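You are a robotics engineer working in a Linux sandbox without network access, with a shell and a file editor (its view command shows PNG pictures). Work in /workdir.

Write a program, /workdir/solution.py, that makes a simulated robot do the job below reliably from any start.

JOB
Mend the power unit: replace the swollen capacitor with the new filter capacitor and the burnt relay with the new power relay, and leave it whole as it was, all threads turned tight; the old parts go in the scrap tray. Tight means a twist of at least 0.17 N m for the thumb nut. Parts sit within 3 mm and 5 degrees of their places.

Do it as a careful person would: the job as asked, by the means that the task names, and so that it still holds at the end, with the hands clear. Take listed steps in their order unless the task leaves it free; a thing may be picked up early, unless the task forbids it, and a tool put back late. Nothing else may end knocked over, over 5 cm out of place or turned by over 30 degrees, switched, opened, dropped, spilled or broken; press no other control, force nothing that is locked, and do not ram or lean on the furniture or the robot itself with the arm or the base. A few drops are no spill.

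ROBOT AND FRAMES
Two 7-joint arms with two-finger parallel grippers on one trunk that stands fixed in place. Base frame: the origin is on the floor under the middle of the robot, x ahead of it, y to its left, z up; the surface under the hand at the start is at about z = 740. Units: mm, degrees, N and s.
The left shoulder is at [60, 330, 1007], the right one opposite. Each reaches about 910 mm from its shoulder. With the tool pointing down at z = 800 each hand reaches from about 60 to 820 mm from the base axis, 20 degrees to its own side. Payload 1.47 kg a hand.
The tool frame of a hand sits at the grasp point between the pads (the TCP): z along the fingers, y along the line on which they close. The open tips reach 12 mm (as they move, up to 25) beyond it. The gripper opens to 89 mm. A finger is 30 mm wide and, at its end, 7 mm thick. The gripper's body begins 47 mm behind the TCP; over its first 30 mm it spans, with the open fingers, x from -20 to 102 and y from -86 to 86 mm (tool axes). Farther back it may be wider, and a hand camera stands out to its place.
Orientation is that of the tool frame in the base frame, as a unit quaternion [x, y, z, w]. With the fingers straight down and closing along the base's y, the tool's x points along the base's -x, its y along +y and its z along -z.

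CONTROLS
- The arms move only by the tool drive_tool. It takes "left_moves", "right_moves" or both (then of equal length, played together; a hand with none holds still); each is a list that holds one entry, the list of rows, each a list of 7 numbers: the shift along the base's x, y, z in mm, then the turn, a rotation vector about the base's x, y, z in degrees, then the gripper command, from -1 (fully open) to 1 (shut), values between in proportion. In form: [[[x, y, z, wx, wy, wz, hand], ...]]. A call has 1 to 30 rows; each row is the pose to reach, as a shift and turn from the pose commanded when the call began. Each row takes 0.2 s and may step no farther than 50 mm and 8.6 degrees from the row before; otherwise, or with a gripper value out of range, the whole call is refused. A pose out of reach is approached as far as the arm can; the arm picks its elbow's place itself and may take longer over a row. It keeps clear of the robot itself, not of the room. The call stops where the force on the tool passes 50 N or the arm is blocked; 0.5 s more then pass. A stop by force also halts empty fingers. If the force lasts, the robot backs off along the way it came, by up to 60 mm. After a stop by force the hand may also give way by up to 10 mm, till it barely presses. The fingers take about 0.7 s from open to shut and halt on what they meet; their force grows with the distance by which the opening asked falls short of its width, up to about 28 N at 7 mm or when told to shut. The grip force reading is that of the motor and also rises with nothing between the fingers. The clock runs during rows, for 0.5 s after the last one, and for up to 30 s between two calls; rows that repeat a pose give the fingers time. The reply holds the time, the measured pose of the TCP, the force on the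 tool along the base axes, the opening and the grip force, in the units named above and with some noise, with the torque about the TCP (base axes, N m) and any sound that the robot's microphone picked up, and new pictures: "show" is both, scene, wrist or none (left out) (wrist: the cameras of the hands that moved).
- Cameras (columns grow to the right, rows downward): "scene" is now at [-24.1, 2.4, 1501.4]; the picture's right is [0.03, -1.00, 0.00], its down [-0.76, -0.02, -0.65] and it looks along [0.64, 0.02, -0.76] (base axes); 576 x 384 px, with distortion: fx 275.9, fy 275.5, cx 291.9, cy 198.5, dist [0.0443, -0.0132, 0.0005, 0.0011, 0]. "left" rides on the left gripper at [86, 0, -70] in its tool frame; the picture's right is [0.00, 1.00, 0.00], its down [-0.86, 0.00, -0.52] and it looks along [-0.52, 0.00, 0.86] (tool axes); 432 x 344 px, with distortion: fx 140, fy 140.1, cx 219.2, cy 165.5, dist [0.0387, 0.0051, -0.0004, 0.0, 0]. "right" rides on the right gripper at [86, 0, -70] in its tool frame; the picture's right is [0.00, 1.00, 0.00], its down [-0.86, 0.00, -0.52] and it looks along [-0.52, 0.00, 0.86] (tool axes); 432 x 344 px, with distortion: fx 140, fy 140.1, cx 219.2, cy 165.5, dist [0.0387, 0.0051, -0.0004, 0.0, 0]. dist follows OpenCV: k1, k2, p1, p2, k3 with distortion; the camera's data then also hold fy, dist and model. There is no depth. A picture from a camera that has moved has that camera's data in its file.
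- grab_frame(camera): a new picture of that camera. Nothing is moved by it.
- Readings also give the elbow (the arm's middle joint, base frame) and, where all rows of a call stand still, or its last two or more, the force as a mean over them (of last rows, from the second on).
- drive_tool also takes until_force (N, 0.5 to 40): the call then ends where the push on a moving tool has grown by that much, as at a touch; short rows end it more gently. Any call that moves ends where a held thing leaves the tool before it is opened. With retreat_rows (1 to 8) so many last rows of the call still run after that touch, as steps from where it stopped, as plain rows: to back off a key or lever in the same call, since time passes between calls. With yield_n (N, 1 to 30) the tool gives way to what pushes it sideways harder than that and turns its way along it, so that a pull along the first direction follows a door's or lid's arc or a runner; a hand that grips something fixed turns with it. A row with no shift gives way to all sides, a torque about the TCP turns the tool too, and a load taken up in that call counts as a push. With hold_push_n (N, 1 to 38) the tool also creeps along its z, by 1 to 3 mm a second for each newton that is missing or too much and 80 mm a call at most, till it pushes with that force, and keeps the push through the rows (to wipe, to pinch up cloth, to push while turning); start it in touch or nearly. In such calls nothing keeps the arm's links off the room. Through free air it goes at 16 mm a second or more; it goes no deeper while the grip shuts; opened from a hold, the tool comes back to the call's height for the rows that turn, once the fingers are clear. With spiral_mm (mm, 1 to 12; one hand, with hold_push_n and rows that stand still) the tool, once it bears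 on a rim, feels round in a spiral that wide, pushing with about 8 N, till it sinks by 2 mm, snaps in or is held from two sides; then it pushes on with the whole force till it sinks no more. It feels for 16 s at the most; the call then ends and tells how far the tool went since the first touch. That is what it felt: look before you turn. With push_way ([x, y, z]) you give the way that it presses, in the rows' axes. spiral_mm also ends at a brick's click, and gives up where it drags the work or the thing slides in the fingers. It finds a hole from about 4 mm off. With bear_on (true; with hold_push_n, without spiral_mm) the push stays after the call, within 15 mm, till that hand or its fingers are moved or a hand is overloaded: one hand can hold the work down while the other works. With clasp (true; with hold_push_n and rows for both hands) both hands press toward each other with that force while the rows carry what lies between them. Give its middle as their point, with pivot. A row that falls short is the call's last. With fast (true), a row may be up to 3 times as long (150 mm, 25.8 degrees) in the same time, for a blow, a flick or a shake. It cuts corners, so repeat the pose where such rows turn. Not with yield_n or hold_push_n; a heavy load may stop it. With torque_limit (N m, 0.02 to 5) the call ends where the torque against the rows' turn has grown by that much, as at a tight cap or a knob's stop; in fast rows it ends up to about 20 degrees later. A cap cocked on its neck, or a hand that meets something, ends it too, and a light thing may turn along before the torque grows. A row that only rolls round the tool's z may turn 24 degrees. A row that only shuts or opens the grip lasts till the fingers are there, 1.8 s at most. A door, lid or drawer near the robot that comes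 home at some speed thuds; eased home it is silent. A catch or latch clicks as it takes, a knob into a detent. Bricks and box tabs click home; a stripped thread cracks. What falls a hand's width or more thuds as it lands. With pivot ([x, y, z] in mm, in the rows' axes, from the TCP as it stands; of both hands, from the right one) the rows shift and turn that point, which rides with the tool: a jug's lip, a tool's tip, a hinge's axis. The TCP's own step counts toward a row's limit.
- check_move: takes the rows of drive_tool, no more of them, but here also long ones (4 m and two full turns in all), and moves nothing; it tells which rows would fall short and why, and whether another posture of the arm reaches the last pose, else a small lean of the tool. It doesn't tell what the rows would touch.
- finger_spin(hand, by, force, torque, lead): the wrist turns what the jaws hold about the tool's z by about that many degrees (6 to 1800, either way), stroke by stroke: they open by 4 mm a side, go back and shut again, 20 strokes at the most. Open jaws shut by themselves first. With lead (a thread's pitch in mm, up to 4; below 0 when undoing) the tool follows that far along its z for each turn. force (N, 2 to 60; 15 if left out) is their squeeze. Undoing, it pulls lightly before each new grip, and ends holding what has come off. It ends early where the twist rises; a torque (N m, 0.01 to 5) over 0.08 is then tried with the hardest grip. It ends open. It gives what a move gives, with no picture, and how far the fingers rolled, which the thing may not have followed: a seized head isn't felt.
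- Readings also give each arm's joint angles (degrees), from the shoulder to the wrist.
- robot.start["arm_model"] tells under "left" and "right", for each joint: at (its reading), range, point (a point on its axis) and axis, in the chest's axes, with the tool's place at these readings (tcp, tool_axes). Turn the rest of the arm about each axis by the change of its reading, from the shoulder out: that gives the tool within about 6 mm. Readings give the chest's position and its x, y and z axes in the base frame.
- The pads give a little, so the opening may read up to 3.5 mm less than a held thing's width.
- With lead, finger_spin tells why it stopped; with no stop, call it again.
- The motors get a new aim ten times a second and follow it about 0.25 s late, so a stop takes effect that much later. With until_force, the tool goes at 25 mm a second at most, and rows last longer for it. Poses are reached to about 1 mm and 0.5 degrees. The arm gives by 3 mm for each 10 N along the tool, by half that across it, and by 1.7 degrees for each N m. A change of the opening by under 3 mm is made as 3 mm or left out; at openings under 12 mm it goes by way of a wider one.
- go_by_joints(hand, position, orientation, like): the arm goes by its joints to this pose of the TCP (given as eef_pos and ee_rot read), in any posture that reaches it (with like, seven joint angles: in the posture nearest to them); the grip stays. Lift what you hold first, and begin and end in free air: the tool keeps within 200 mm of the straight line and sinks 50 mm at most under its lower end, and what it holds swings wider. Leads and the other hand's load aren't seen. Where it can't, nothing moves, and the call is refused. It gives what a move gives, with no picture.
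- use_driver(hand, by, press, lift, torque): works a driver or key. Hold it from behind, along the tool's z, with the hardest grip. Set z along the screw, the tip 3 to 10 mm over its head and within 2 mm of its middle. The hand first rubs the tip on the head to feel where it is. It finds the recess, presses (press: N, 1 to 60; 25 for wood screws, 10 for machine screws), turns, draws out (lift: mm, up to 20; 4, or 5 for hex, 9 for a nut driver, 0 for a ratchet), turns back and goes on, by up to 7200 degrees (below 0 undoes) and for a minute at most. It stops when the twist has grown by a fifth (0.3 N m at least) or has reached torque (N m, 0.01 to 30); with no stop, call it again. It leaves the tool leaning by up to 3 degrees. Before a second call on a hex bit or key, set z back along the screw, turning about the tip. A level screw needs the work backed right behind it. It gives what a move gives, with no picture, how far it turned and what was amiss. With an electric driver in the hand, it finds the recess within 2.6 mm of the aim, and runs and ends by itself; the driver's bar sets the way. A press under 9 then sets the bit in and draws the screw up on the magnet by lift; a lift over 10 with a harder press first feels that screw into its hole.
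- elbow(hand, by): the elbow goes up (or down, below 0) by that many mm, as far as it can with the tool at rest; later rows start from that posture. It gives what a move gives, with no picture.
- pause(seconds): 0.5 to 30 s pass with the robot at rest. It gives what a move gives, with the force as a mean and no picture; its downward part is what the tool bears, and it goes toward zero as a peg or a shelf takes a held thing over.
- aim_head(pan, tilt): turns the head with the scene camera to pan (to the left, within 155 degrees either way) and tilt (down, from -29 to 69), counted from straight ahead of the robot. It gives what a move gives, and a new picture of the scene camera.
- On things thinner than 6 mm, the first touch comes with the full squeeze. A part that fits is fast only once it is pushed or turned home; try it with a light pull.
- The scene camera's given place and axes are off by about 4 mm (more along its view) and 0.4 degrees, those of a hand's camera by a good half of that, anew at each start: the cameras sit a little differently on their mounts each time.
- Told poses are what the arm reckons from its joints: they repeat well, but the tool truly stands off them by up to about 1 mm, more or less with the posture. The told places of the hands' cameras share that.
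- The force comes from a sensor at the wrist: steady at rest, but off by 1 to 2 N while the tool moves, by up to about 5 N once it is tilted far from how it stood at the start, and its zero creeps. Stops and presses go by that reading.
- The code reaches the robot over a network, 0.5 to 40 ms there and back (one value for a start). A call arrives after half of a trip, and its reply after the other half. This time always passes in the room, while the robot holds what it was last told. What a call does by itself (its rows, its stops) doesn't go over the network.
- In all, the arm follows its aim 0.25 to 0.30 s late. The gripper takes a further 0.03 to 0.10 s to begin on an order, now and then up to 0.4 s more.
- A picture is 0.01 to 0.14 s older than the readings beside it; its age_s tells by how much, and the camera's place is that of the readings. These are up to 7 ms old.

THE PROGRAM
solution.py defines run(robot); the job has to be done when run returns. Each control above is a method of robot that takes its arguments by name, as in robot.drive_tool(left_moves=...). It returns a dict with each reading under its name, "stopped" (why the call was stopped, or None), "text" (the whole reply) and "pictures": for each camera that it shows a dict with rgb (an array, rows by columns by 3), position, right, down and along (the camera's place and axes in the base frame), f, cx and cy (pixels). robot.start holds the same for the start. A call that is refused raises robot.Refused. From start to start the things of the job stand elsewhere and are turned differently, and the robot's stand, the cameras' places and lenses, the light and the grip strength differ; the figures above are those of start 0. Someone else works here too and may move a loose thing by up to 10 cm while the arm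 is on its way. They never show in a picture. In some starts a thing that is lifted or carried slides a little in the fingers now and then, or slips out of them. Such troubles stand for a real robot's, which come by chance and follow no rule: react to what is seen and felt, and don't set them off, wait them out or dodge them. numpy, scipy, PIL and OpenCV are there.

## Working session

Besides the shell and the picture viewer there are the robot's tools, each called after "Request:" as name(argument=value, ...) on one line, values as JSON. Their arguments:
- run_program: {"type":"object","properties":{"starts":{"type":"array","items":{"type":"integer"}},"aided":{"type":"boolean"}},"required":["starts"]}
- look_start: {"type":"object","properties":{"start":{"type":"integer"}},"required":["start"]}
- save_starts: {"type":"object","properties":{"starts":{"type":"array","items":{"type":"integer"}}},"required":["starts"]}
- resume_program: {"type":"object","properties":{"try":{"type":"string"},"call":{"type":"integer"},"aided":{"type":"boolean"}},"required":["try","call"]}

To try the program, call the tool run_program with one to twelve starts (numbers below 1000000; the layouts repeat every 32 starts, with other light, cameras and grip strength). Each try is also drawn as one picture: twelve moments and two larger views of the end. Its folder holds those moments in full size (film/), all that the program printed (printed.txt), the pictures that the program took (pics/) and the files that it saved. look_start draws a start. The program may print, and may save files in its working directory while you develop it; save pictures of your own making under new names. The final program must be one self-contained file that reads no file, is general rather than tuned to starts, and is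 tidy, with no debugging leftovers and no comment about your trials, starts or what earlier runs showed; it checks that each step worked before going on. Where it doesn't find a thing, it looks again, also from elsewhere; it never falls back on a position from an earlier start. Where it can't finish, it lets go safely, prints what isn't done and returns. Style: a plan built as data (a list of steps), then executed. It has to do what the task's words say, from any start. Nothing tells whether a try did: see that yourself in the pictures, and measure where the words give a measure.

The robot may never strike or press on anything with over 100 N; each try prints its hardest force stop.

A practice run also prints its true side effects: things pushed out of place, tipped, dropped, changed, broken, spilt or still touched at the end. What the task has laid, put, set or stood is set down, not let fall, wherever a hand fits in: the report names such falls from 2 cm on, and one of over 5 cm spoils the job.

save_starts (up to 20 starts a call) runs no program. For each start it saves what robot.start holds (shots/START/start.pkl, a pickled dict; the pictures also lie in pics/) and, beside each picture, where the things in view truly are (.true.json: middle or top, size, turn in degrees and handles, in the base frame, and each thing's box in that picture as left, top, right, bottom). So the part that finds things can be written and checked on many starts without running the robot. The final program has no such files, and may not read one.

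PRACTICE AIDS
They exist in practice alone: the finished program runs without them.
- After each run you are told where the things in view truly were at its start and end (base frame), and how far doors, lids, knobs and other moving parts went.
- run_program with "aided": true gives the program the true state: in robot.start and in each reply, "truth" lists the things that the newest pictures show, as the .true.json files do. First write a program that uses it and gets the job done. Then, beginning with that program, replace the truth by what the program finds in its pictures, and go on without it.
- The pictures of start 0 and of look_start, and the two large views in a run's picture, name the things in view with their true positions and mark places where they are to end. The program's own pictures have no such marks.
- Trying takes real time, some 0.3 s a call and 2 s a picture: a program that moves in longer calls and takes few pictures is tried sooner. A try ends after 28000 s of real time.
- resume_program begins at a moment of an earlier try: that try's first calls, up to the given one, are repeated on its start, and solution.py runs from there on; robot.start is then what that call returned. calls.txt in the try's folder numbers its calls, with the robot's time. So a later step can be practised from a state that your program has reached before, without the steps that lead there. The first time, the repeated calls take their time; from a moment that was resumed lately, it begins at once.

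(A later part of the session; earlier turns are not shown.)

View /workdir/v/m.png

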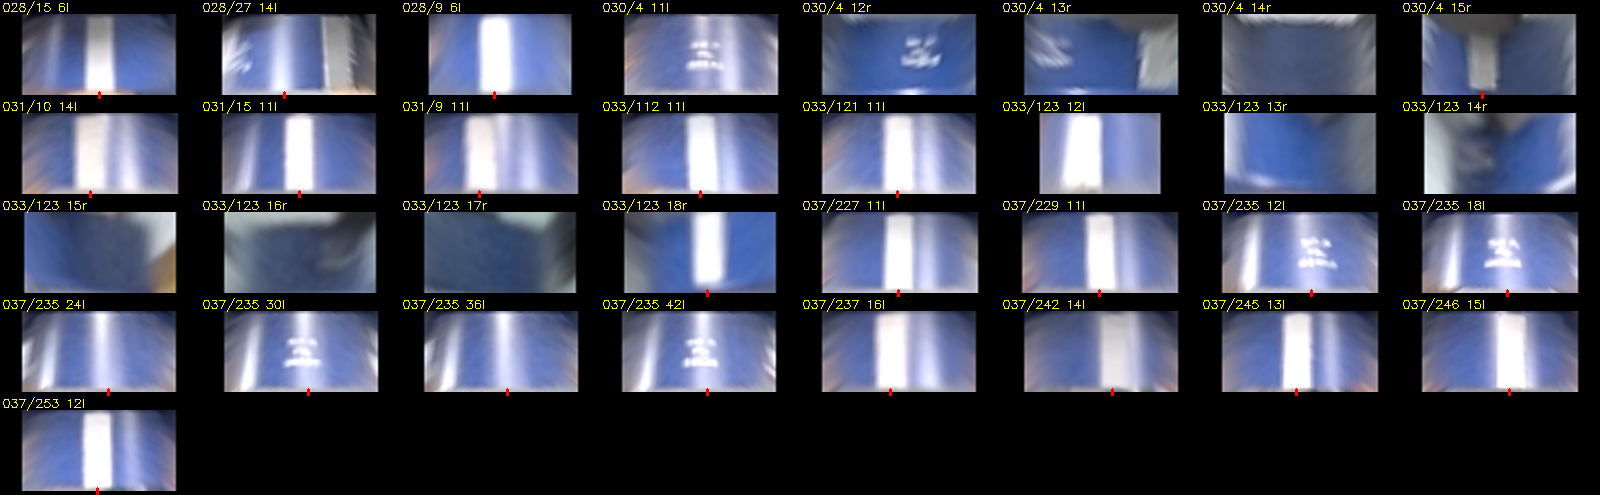

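```bash
cd /workdir; wc -l dev/src/*.py; cat dev/kb.py
```

```text
   119 dev/src/10_base.py
   117 dev/src/20_chain.py
   115 dev/src/22_shapes.py
   294 dev/src/25_view.py
   261 dev/src/27_things.py
   340 dev/src/30_arm.py
   247 dev/src/40_rig.py
   423 dev/src/50_skills.py
   173 dev/src/90_plan.py
  2089 total
import os; os.environ["OMP_NUM_THREADS"]=os.environ["OPENBLAS_NUM_THREADS"]="1"
from fake import *
import re
def cases():
    for d in sorted(glob.glob('/workdir/runs/0[3-9][0-9]_*')+glob.glob('/workdir/runs/02[89]_*')):
        r=d.split('/')[-1]
        if not os.path.exists(d+'/log.txt'): continue
        last=None
        for l in open(d+'/log.txt'):
            m=re.search(r'v(\d+) held (\w+)',l)
            if m: last=(int(m[1]),m[2])
            m=re.search(r'key (\w+) (\S+)',l)
            if m and last[1]=='filter': yield r,last[0],m[1]=='True',float(m[2])
def unwrap(v,pose):
    angles=np.arange(-180.,180,2); out=np.c_[np.sin(np.radians(angles)),-np.cos(np.radians(angles)),0*angles]
    pts=carry(pose,15*out[:,None]+np.arange(0,37.)[:,None]*UP); facing=np.sum(out@pose[:3,:3].T*unit_vector(v.eye-pts[:,13]),1)
    px=v.pixels(pts); im=v.read(v.rgb,px)*(facing>.1)[:,None,None]; cl=v.read(v.clear,px)
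    e=carry(inv(pose),v.eye); return im.transpose(1,0,2),cl.T,heading(e)+90
if __name__=="__main__":
    ims=[]
    for r,n,ok,ang in cases():
        v,d=load(r,n); pose=pickle.load(open(f'{rundir(r)}/f{n:03d}_filter_.pkl','rb'))[1]
        im,cl,az=unwrap(v,pose); k=int(round(-az/2)); im=np.roll(im,k,1)[:,45:135]
        im=cv2.resize((np.clip(im*.9,0,1)**.7*255).astype('u1'),None,fx=2.2,fy=2.2,interpolation=cv2.INTER_CUBIC); im=np.pad(im,((14,4),(0,2),(0,0)))
        cv2.putText(im,f"{r.replace('_start','/')} {n}{d['side'][0]}",(2,11),0,.4,(255,255,0))
        if ok: x=int((wrap(ang-az)+90)*1.1); cv2.line(im,(x,92),(x,99),(255,0,0),2)
        ims.append(im)
    print(len(ims)); sheet(ims,8)
```

```bash
cd /workdir; cat dev/src/10_base.py dev/src/20_chain.py dev/src/22_shapes.py
```

```text
"""Mend the power unit: swap its capacitor and its relay, then close it up again.

The right hand opens the unit, pulls the old parts and plugs in the new ones.
The new parts lie on their sides, so the left hand lifts each one by its pin end
and offers it to the right hand, which takes it by the head.

Lengths are in mm, angles in degrees, forces in N; poses are 4 x 4 matrices.
"""
import copy
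import itertools
from collections import namedtuple

import cv2
import numpy as np
from scipy.spatial.distance import cdist
from scipy.spatial.transform import Rotation as Rot

TABLE = 740.0


class Failed(Exception):
    """A step that can't be finished."""


class Slipped(Exception):
    """An attempt that went wrong in a way that a fresh attempt may mend."""


# ---------------------------------------------------------------- poses

def shift(x=0.0, y=0.0, z=0.0):
    pose = np.eye(4)
    pose[:3, 3] = x, y, z
    return pose


def turn(x=0.0, y=0.0, z=0.0):
    pose = np.eye(4)
    pose[:3, :3] = cv2.Rodrigues(np.radians([x, y, z]))[0]
    return pose


def inv(pose):
    return np.linalg.inv(pose)


def carry(pose, points):
    return np.asarray(points, float) @ pose[:3, :3].T + pose[:3, 3]


def rotvec(pose):
    return Rot.from_matrix(pose[:3, :3]).as_rotvec(degrees=True)


def heading(vector):
    return float(np.degrees(np.arctan2(vector[1], vector[0])))


def wrap(angle, period=360.0):
    return (angle + period / 2) % period - period / 2


def unit_vector(vector):
    vector = np.asarray(vector, float)
    return vector / np.maximum(np.linalg.norm(vector, axis=-1, keepdims=True), 1e-9)


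def flat(x, y, z=TABLE, yaw=0.0):
    """The pose of a level thing."""
    return shift(x, y, z) @ turn(z=yaw)


FINGERS_DOWN = turn(y=180)


def over(x, y, z, yaw=0.0):
    """A tool pose with the fingers down; at yaw 0 the camera is on the robot's side."""
    return flat(x, y, z, yaw) @ FINGERS_DOWN


def raised(pose, by):
    return shift(z=by) @ pose


def at_height(pose, z):
    return raised(pose, z - pose[2, 3])


def apart(first, second):
    return float(np.linalg.norm((first - second)[:3, 3]))


def aligning(start, end):
    """The least turn that takes one direction into another."""
    axis = np.cross(start, end)
    return turn(*unit_vector(axis) * np.degrees(np.arctan2(np.linalg.norm(axis), np.dot(start, end))))


UP = np.array([0.0, 0.0, 1.0])
LEVEL = np.eye(4)
Box = namedtuple("Box", "pose half")


def box(pose, x, y, z):
    """The box that spans these ranges in the frame of the pose."""
    low, high = np.array([x, y, z], float).T
    return Box(pose @ shift(*(low + high) / 2), (high - low) / 2)


def distance_to(boxes, points):
    """The signed distance from each point to the nearest of the boxes."""
    nearest = np.full(points.shape[:-1], 1e4)
    for pose, half in boxes:
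        beyond = np.abs((points - pose[:3, 3]) @ pose[:3, :3]) - half
        gap = np.linalg.norm(np.maximum(beyond, 0), axis=-1) + np.minimum(beyond.max(-1), 0)
        nearest = np.minimum(nearest, gap)
    return nearest


# ---------------------------------------------------------------- arm geometry

OPEN = 89.0
FINGER_HALF = 15.0
LINKS = 10


def tip_reach(width):
    """How far the fingertips stand beyond the TCP at this opening."""
    return float(np.interp(width, [0, 22, 36, 45, 60, 75, 89], [24.6, 25.4, 24.7, 23.7, 21.1, 17.2, 12.3]))


def hand_balls(width):
    """Balls (x, y, z, radius) in the tool frame that cover the fingers, the body and the camera."""
    tip, half = tip_reach(width), width / 2
    balls = [(0, 0, -140, 48), (-36, 0, -100, 27), (86, 0, -70, 26), (50, 0, -100, 24)]
    for side in (-1, 1):
        balls += [(x, side * (half + 4), tip - back, 4.5) for x in (-11, 0, 11) for back in (4.5, 12, 20, 28, 36)]
        balls += [(x, side * (half + 8), tip - back, 5.5) for x in (-5, 5) for back in (19, 28, 36)]
        balls += [(0, side * (half + 10), tip - 46, 14), (0, side * (half + 24), tip - 63, 19),
                  (0, side * 24, -80, 33), (0, side * 20, -112, 38)]
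    return np.array(balls, float)


class Chain:
    """The joints of one arm. Its methods take many postures at once, one to a row."""

    def __init__(self, start, side):
        model = start["arm_model"][side]
        chest = np.eye(4)
        chest[:3, :3], chest[:3, 3] = np.array(start["chest axes"]).T, start["chest position"]
        self.zero = np.array(model["at"])
        self.low, self.high = np.array(model["range"]).T
        self.points = carry(chest, model["point"])
        self.axes = unit_vector(model["axis"]) @ chest[:3, :3].T
        self.tool = np.eye(4)
        self.tool[:3, :3] = Rot.from_matrix(np.array(model["tool_axes"]).T).as_matrix()
        self.tool[:3, 3] = model["tcp"]
        self.tool = chest @ self.tool
        self.cross = np.array([np.cross(np.eye(3), axis) for axis in self.axes])

    def forward(self, postures):
        """The tool poses, and the points and axes of the joints."""
        angles = np.radians(np.atleast_2d(postures) - self.zero)[..., None, None]
        turns = np.eye(3) + np.sin(angles) * self.cross + (1 - np.cos(angles)) * (self.cross @ self.cross)
        links = np.tile(np.eye(4), turns.shape[:2] + (1, 1))
        links[..., :3, :3] = turns
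        links[..., :3, 3] = self.points - np.einsum("njab,jb->nja", turns, self.points)
        for joint in range(1, 7):
            links[:, joint] = links[:, joint - 1] @ links[:, joint]
        points = np.einsum("njab,jb->nja", links[..., :3, :3], self.points) + links[..., :3, 3]
        axes = np.einsum("njab,jb->nja", links[..., :3, :3], self.axes)
        return links[:, 6] @ self.tool, points, axes

    def _toward(self, postures, pose, damping):
        """The least change of the joints that leads toward the pose, and how far off the tool is."""
        tools, points, axes = self.forward(postures)
        lever = 200.0
        jacobian = np.concatenate([np.cross(axes, tools[:, None, :3, 3] - points), lever * axes], -1)
        off = np.c_[pose[..., :3, 3] - tools[:, :3, 3],
                    lever * Rot.from_matrix(pose[..., :3, :3] @ tools[:, :3, :3].transpose(0, 2, 1)).as_rotvec()]
        normal = jacobian.transpose(0, 2, 1) @ jacobian + damping ** 2 * np.eye(6)
        change = (jacobian @ np.linalg.solve(normal, off[..., None]))[..., 0]
        return np.degrees(change), np.linalg.norm(off, axis=1)

    def postures(self, pose, near):
        """A spread of postures that reach the pose, with the elbow above the wrist's line and the forearm not turned over."""
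        bearing = heading(pose[:3, 3] - self.points[0]) * np.sign(self.axes[0, 2])
        found = np.array([near] + [[bearing - 0.6 * swivel, 35, swivel, 90, wrist, 70, near[6]]
                                   for swivel in range(-120, 121, 15) for wrist in (-70, 0, 70)], float)
        for _ in range(28):
            change, off = self._toward(found, pose, 8.0)
            found += change * np.minimum(1, 25 / (np.abs(change).max(1, keepdims=True) + 1e-9))
        found = wrap(found)
        return found[(off < 0.5) & (self.play(found) > 3) & (np.abs(found[:, 4]) < 125)]

    def follow(self, postures, poses):
        """The postures that the controller passes while the tool moves through these poses."""
        postures, path = np.atleast_2d(postures).astype(float), []
        for pose in poses:
            for _ in range(2):
                change, off = self._toward(postures, pose, 2.0)
                postures = postures + np.clip(change, -15, 15)
            path.append(np.where(off[:, None] < 3, postures, self.high))
        return np.stack(path, 1)

    def play(self, postures):
        """How far the joint nearest to its end is from that end."""
        return np.minimum(postures - self.low, self.high - postures).min(-1)

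    def balls(self, postures, hand):
        """The middles and radii of balls that cover the arm: LINKS of them, then the given ones of the hand."""
        tools, points, axes = self.forward(postures)
        shoulder, elbow, wrist, flange = points[:, 0], points[:, 3], points[:, 5], points[:, 6]
        forearm = axes[:, 4] * np.sign(np.sum(axes[:, 4] * (wrist - elbow), 1, keepdims=True))
        links = [((shoulder + elbow) / 2, 68), (elbow - 20 * axes[:, 3], 55), (elbow + 68 * axes[:, 3], 58),
                 (wrist - 325 * forearm + 30 * axes[:, 3], 55), (wrist - 220 * forearm, 55),
                 (wrist - 140 * forearm, 52), (wrist - 25 * forearm + 50 * axes[:, 5], 48),
                 (wrist - 25 * forearm - 50 * axes[:, 5], 48), (flange - 110 * tools[:, :3, 2], 55),
                 (flange - 40 * tools[:, :3, 2], 50)]
        held = hand[:, :3] @ tools[:, :3, :3].transpose(0, 2, 1) + tools[:, None, :3, 3]
        middles = np.concatenate([np.stack([middle for middle, _ in links], 1), held], 1)
        return middles, np.r_[[radius for _, radius in links], hand[:, 3]]


def poses_between(first, last, step=15.0, angle=6.0, least=1):
    """Poses along the straight way from one pose to another, without the first."""
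    way, spin = last[:3, 3] - first[:3, 3], rotvec(last @ inv(first))
    count = max(least, int(np.ceil(max(np.linalg.norm(way) / step, np.linalg.norm(spin) / angle) - 1e-6)))
    poses = []
    for share in np.arange(1, count + 1) / count:
        pose = turn(*spin * share) @ first
        pose[:3, 3] = first[:3, 3] + way * share
        poses.append(pose)
    return poses


# ---------------------------------------------------------------- shapes

class Shape:
    """What a camera sees of a thing.

    edges: rows of (point, direction, normal of one face, normal of the other face, way to the redder side).
    spots: rows of (point, normal times area), each with the name of its colour.
    solids: boxes that hide what lies behind them.
    """

    def __init__(self, edges, spots, colours, solids=()):
        self.edges, self.spots = np.reshape(edges, (-1, 5, 3)), np.reshape(spots, (-1, 2, 3))
        self.colours, self.solids = np.array(colours, str), list(solids)

    def __add__(self, other):
        return Shape(np.vstack([self.edges, other.edges]), np.vstack([self.spots, other.spots]),
                     np.r_[self.colours, other.colours], self.solids + other.solids)

    def placed(self, pose):
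        edges, spots = self.edges @ pose[:3, :3].T, self.spots @ pose[:3, :3].T
        edges[:, 0] += pose[:3, 3]
        spots[:, 0] += pose[:3, 3]
        return Shape(edges, spots, self.colours, [Box(pose @ place, half) for place, half in self.solids])

    def edges_only(self):
        return Shape(self.edges, [], [])

    @property
    def middle(self):
        return self.edges[:, 0].mean(0)


NOTHING = Shape([], [], [])
# Whether a colour is redder (1) or bluer (-1) than what usually lies beside it.
WARMTH = {"blue": -1, "slate": -1, "orange": 1, "red": 1, "yellow": 1, "brass": 1, "cream": 1, "silver": 1}


def rectangle(x, y):
    return np.array([[x[0], y[0]], [x[1], y[0]], [x[1], y[1]], [x[0], y[1]]], float)


def square(half):
    return rectangle((-half, half), (-half, half))


def circle(radius, count=36):
    angles = np.linspace(0, 2 * np.pi, count, endpoint=False)
    return radius * np.c_[np.cos(angles), np.sin(angles)]


def shares(length, step):
    count = max(1, round(length / step))
    return (np.arange(count) + 0.5) / count


def line(start, end, normal, other=(0, 0, 0), step=2.5, warm=(0, 0, 0)):
    """An edge between faces with these normals; with one normal, a border painted on that face."""
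    start, way = np.array(start, float), np.subtract(end, start)
    return Shape([[start + share * way, unit_vector(way), normal, other, warm]
                  for share in shares(np.linalg.norm(way), step)], [], [])


def face(outline, z, colour, up=1.0, step=2.5):
    """The spots of a level face."""
    low, size = outline.min(0), np.ptp(outline, axis=0)
    grid = [low + size * (a, b) for a in shares(size[0], step) for b in shares(size[1], step)]
    spots = [[(*point, z), (0, 0, up * size.prod() / len(grid))] for point in grid
             if colour and cv2.pointPolygonTest(outline.astype(np.float32), tuple(point), False) > 0]
    return Shape([], spots, [colour] * len(spots))


def patch(outline, z, colour, step=2.5):
    """A level patch of colour with its border."""
    borders = (line((*a, z), (*b, z), UP, step=step, warm=WARMTH.get(colour, 0) * np.cross(UP, (*b - a, 0)))
               for a, b in zip(outline, np.roll(outline, -1, 0)))
    return sum(borders, face(outline, z, colour, step=1.5 * step))


def prism(outline, z, side=None, top=None, bottom=None, step=2.5, rims=(0, 1)):
    """An upright solid with these colours; rims tells which of the lower and the upper rim show as edges."""
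    shape = face(outline, z[1], top, 1.0, 1.5 * step) + face(outline, z[0], bottom, -1.0, 1.5 * step)
    ends, cold = np.roll(outline, -1, 0), -WARMTH.get(side, 0)
    normals = unit_vector(np.c_[(ends - outline)[:, ::-1] * (1, -1), np.zeros(len(ends))])
    for a, b, normal, before in zip(outline, ends, normals, np.roll(normals, 1, 0)):
        shape += line((*a, z[0]), (*a, z[1]), normal, before, step, cold * (normal + before))
        for rim in rims:
            lid = (2 * rim - 1) * UP
            shape += line((*a, z[rim]), (*b, z[rim]), normal, lid, step, cold * (normal + lid))
        wide, high = np.linalg.norm(b - a), z[1] - z[0]
        grid = [(*(a + (b - a) * s), z[0] + high * t) for s in shares(wide, 2 * step) for t in shares(high, 2 * step)]
        if side:
            shape += Shape([], [[point, normal * wide * high / len(grid)] for point in grid], [side] * len(grid))
    return shape


def solid(x, y, z):
    return Shape([], [], [], [box(np.eye(4), x, y, z)])


def corners(of):
    signs = np.array([[x, y, z] for x in (-1, 1) for y in (-1, 1) for z in (-1, 1)])
    return carry(of.pose, signs * of.half)


def hidden(points, eye, boxes):
    """Which points lie behind one of the boxes."""
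    behind = np.zeros(len(points), bool)
    for pose, half in boxes:
        start = (eye - pose[:3, 3]) @ pose[:3, :3]
        way = (points - eye) @ pose[:3, :3] + 1e-9
        cuts = np.stack([(0.6 - half - start) / way, (half - 0.6 - start) / way])
        behind |= np.maximum(cuts.min(0).max(1), 0) < np.minimum(cuts.max(0).min(1), 1)
    return behind
```

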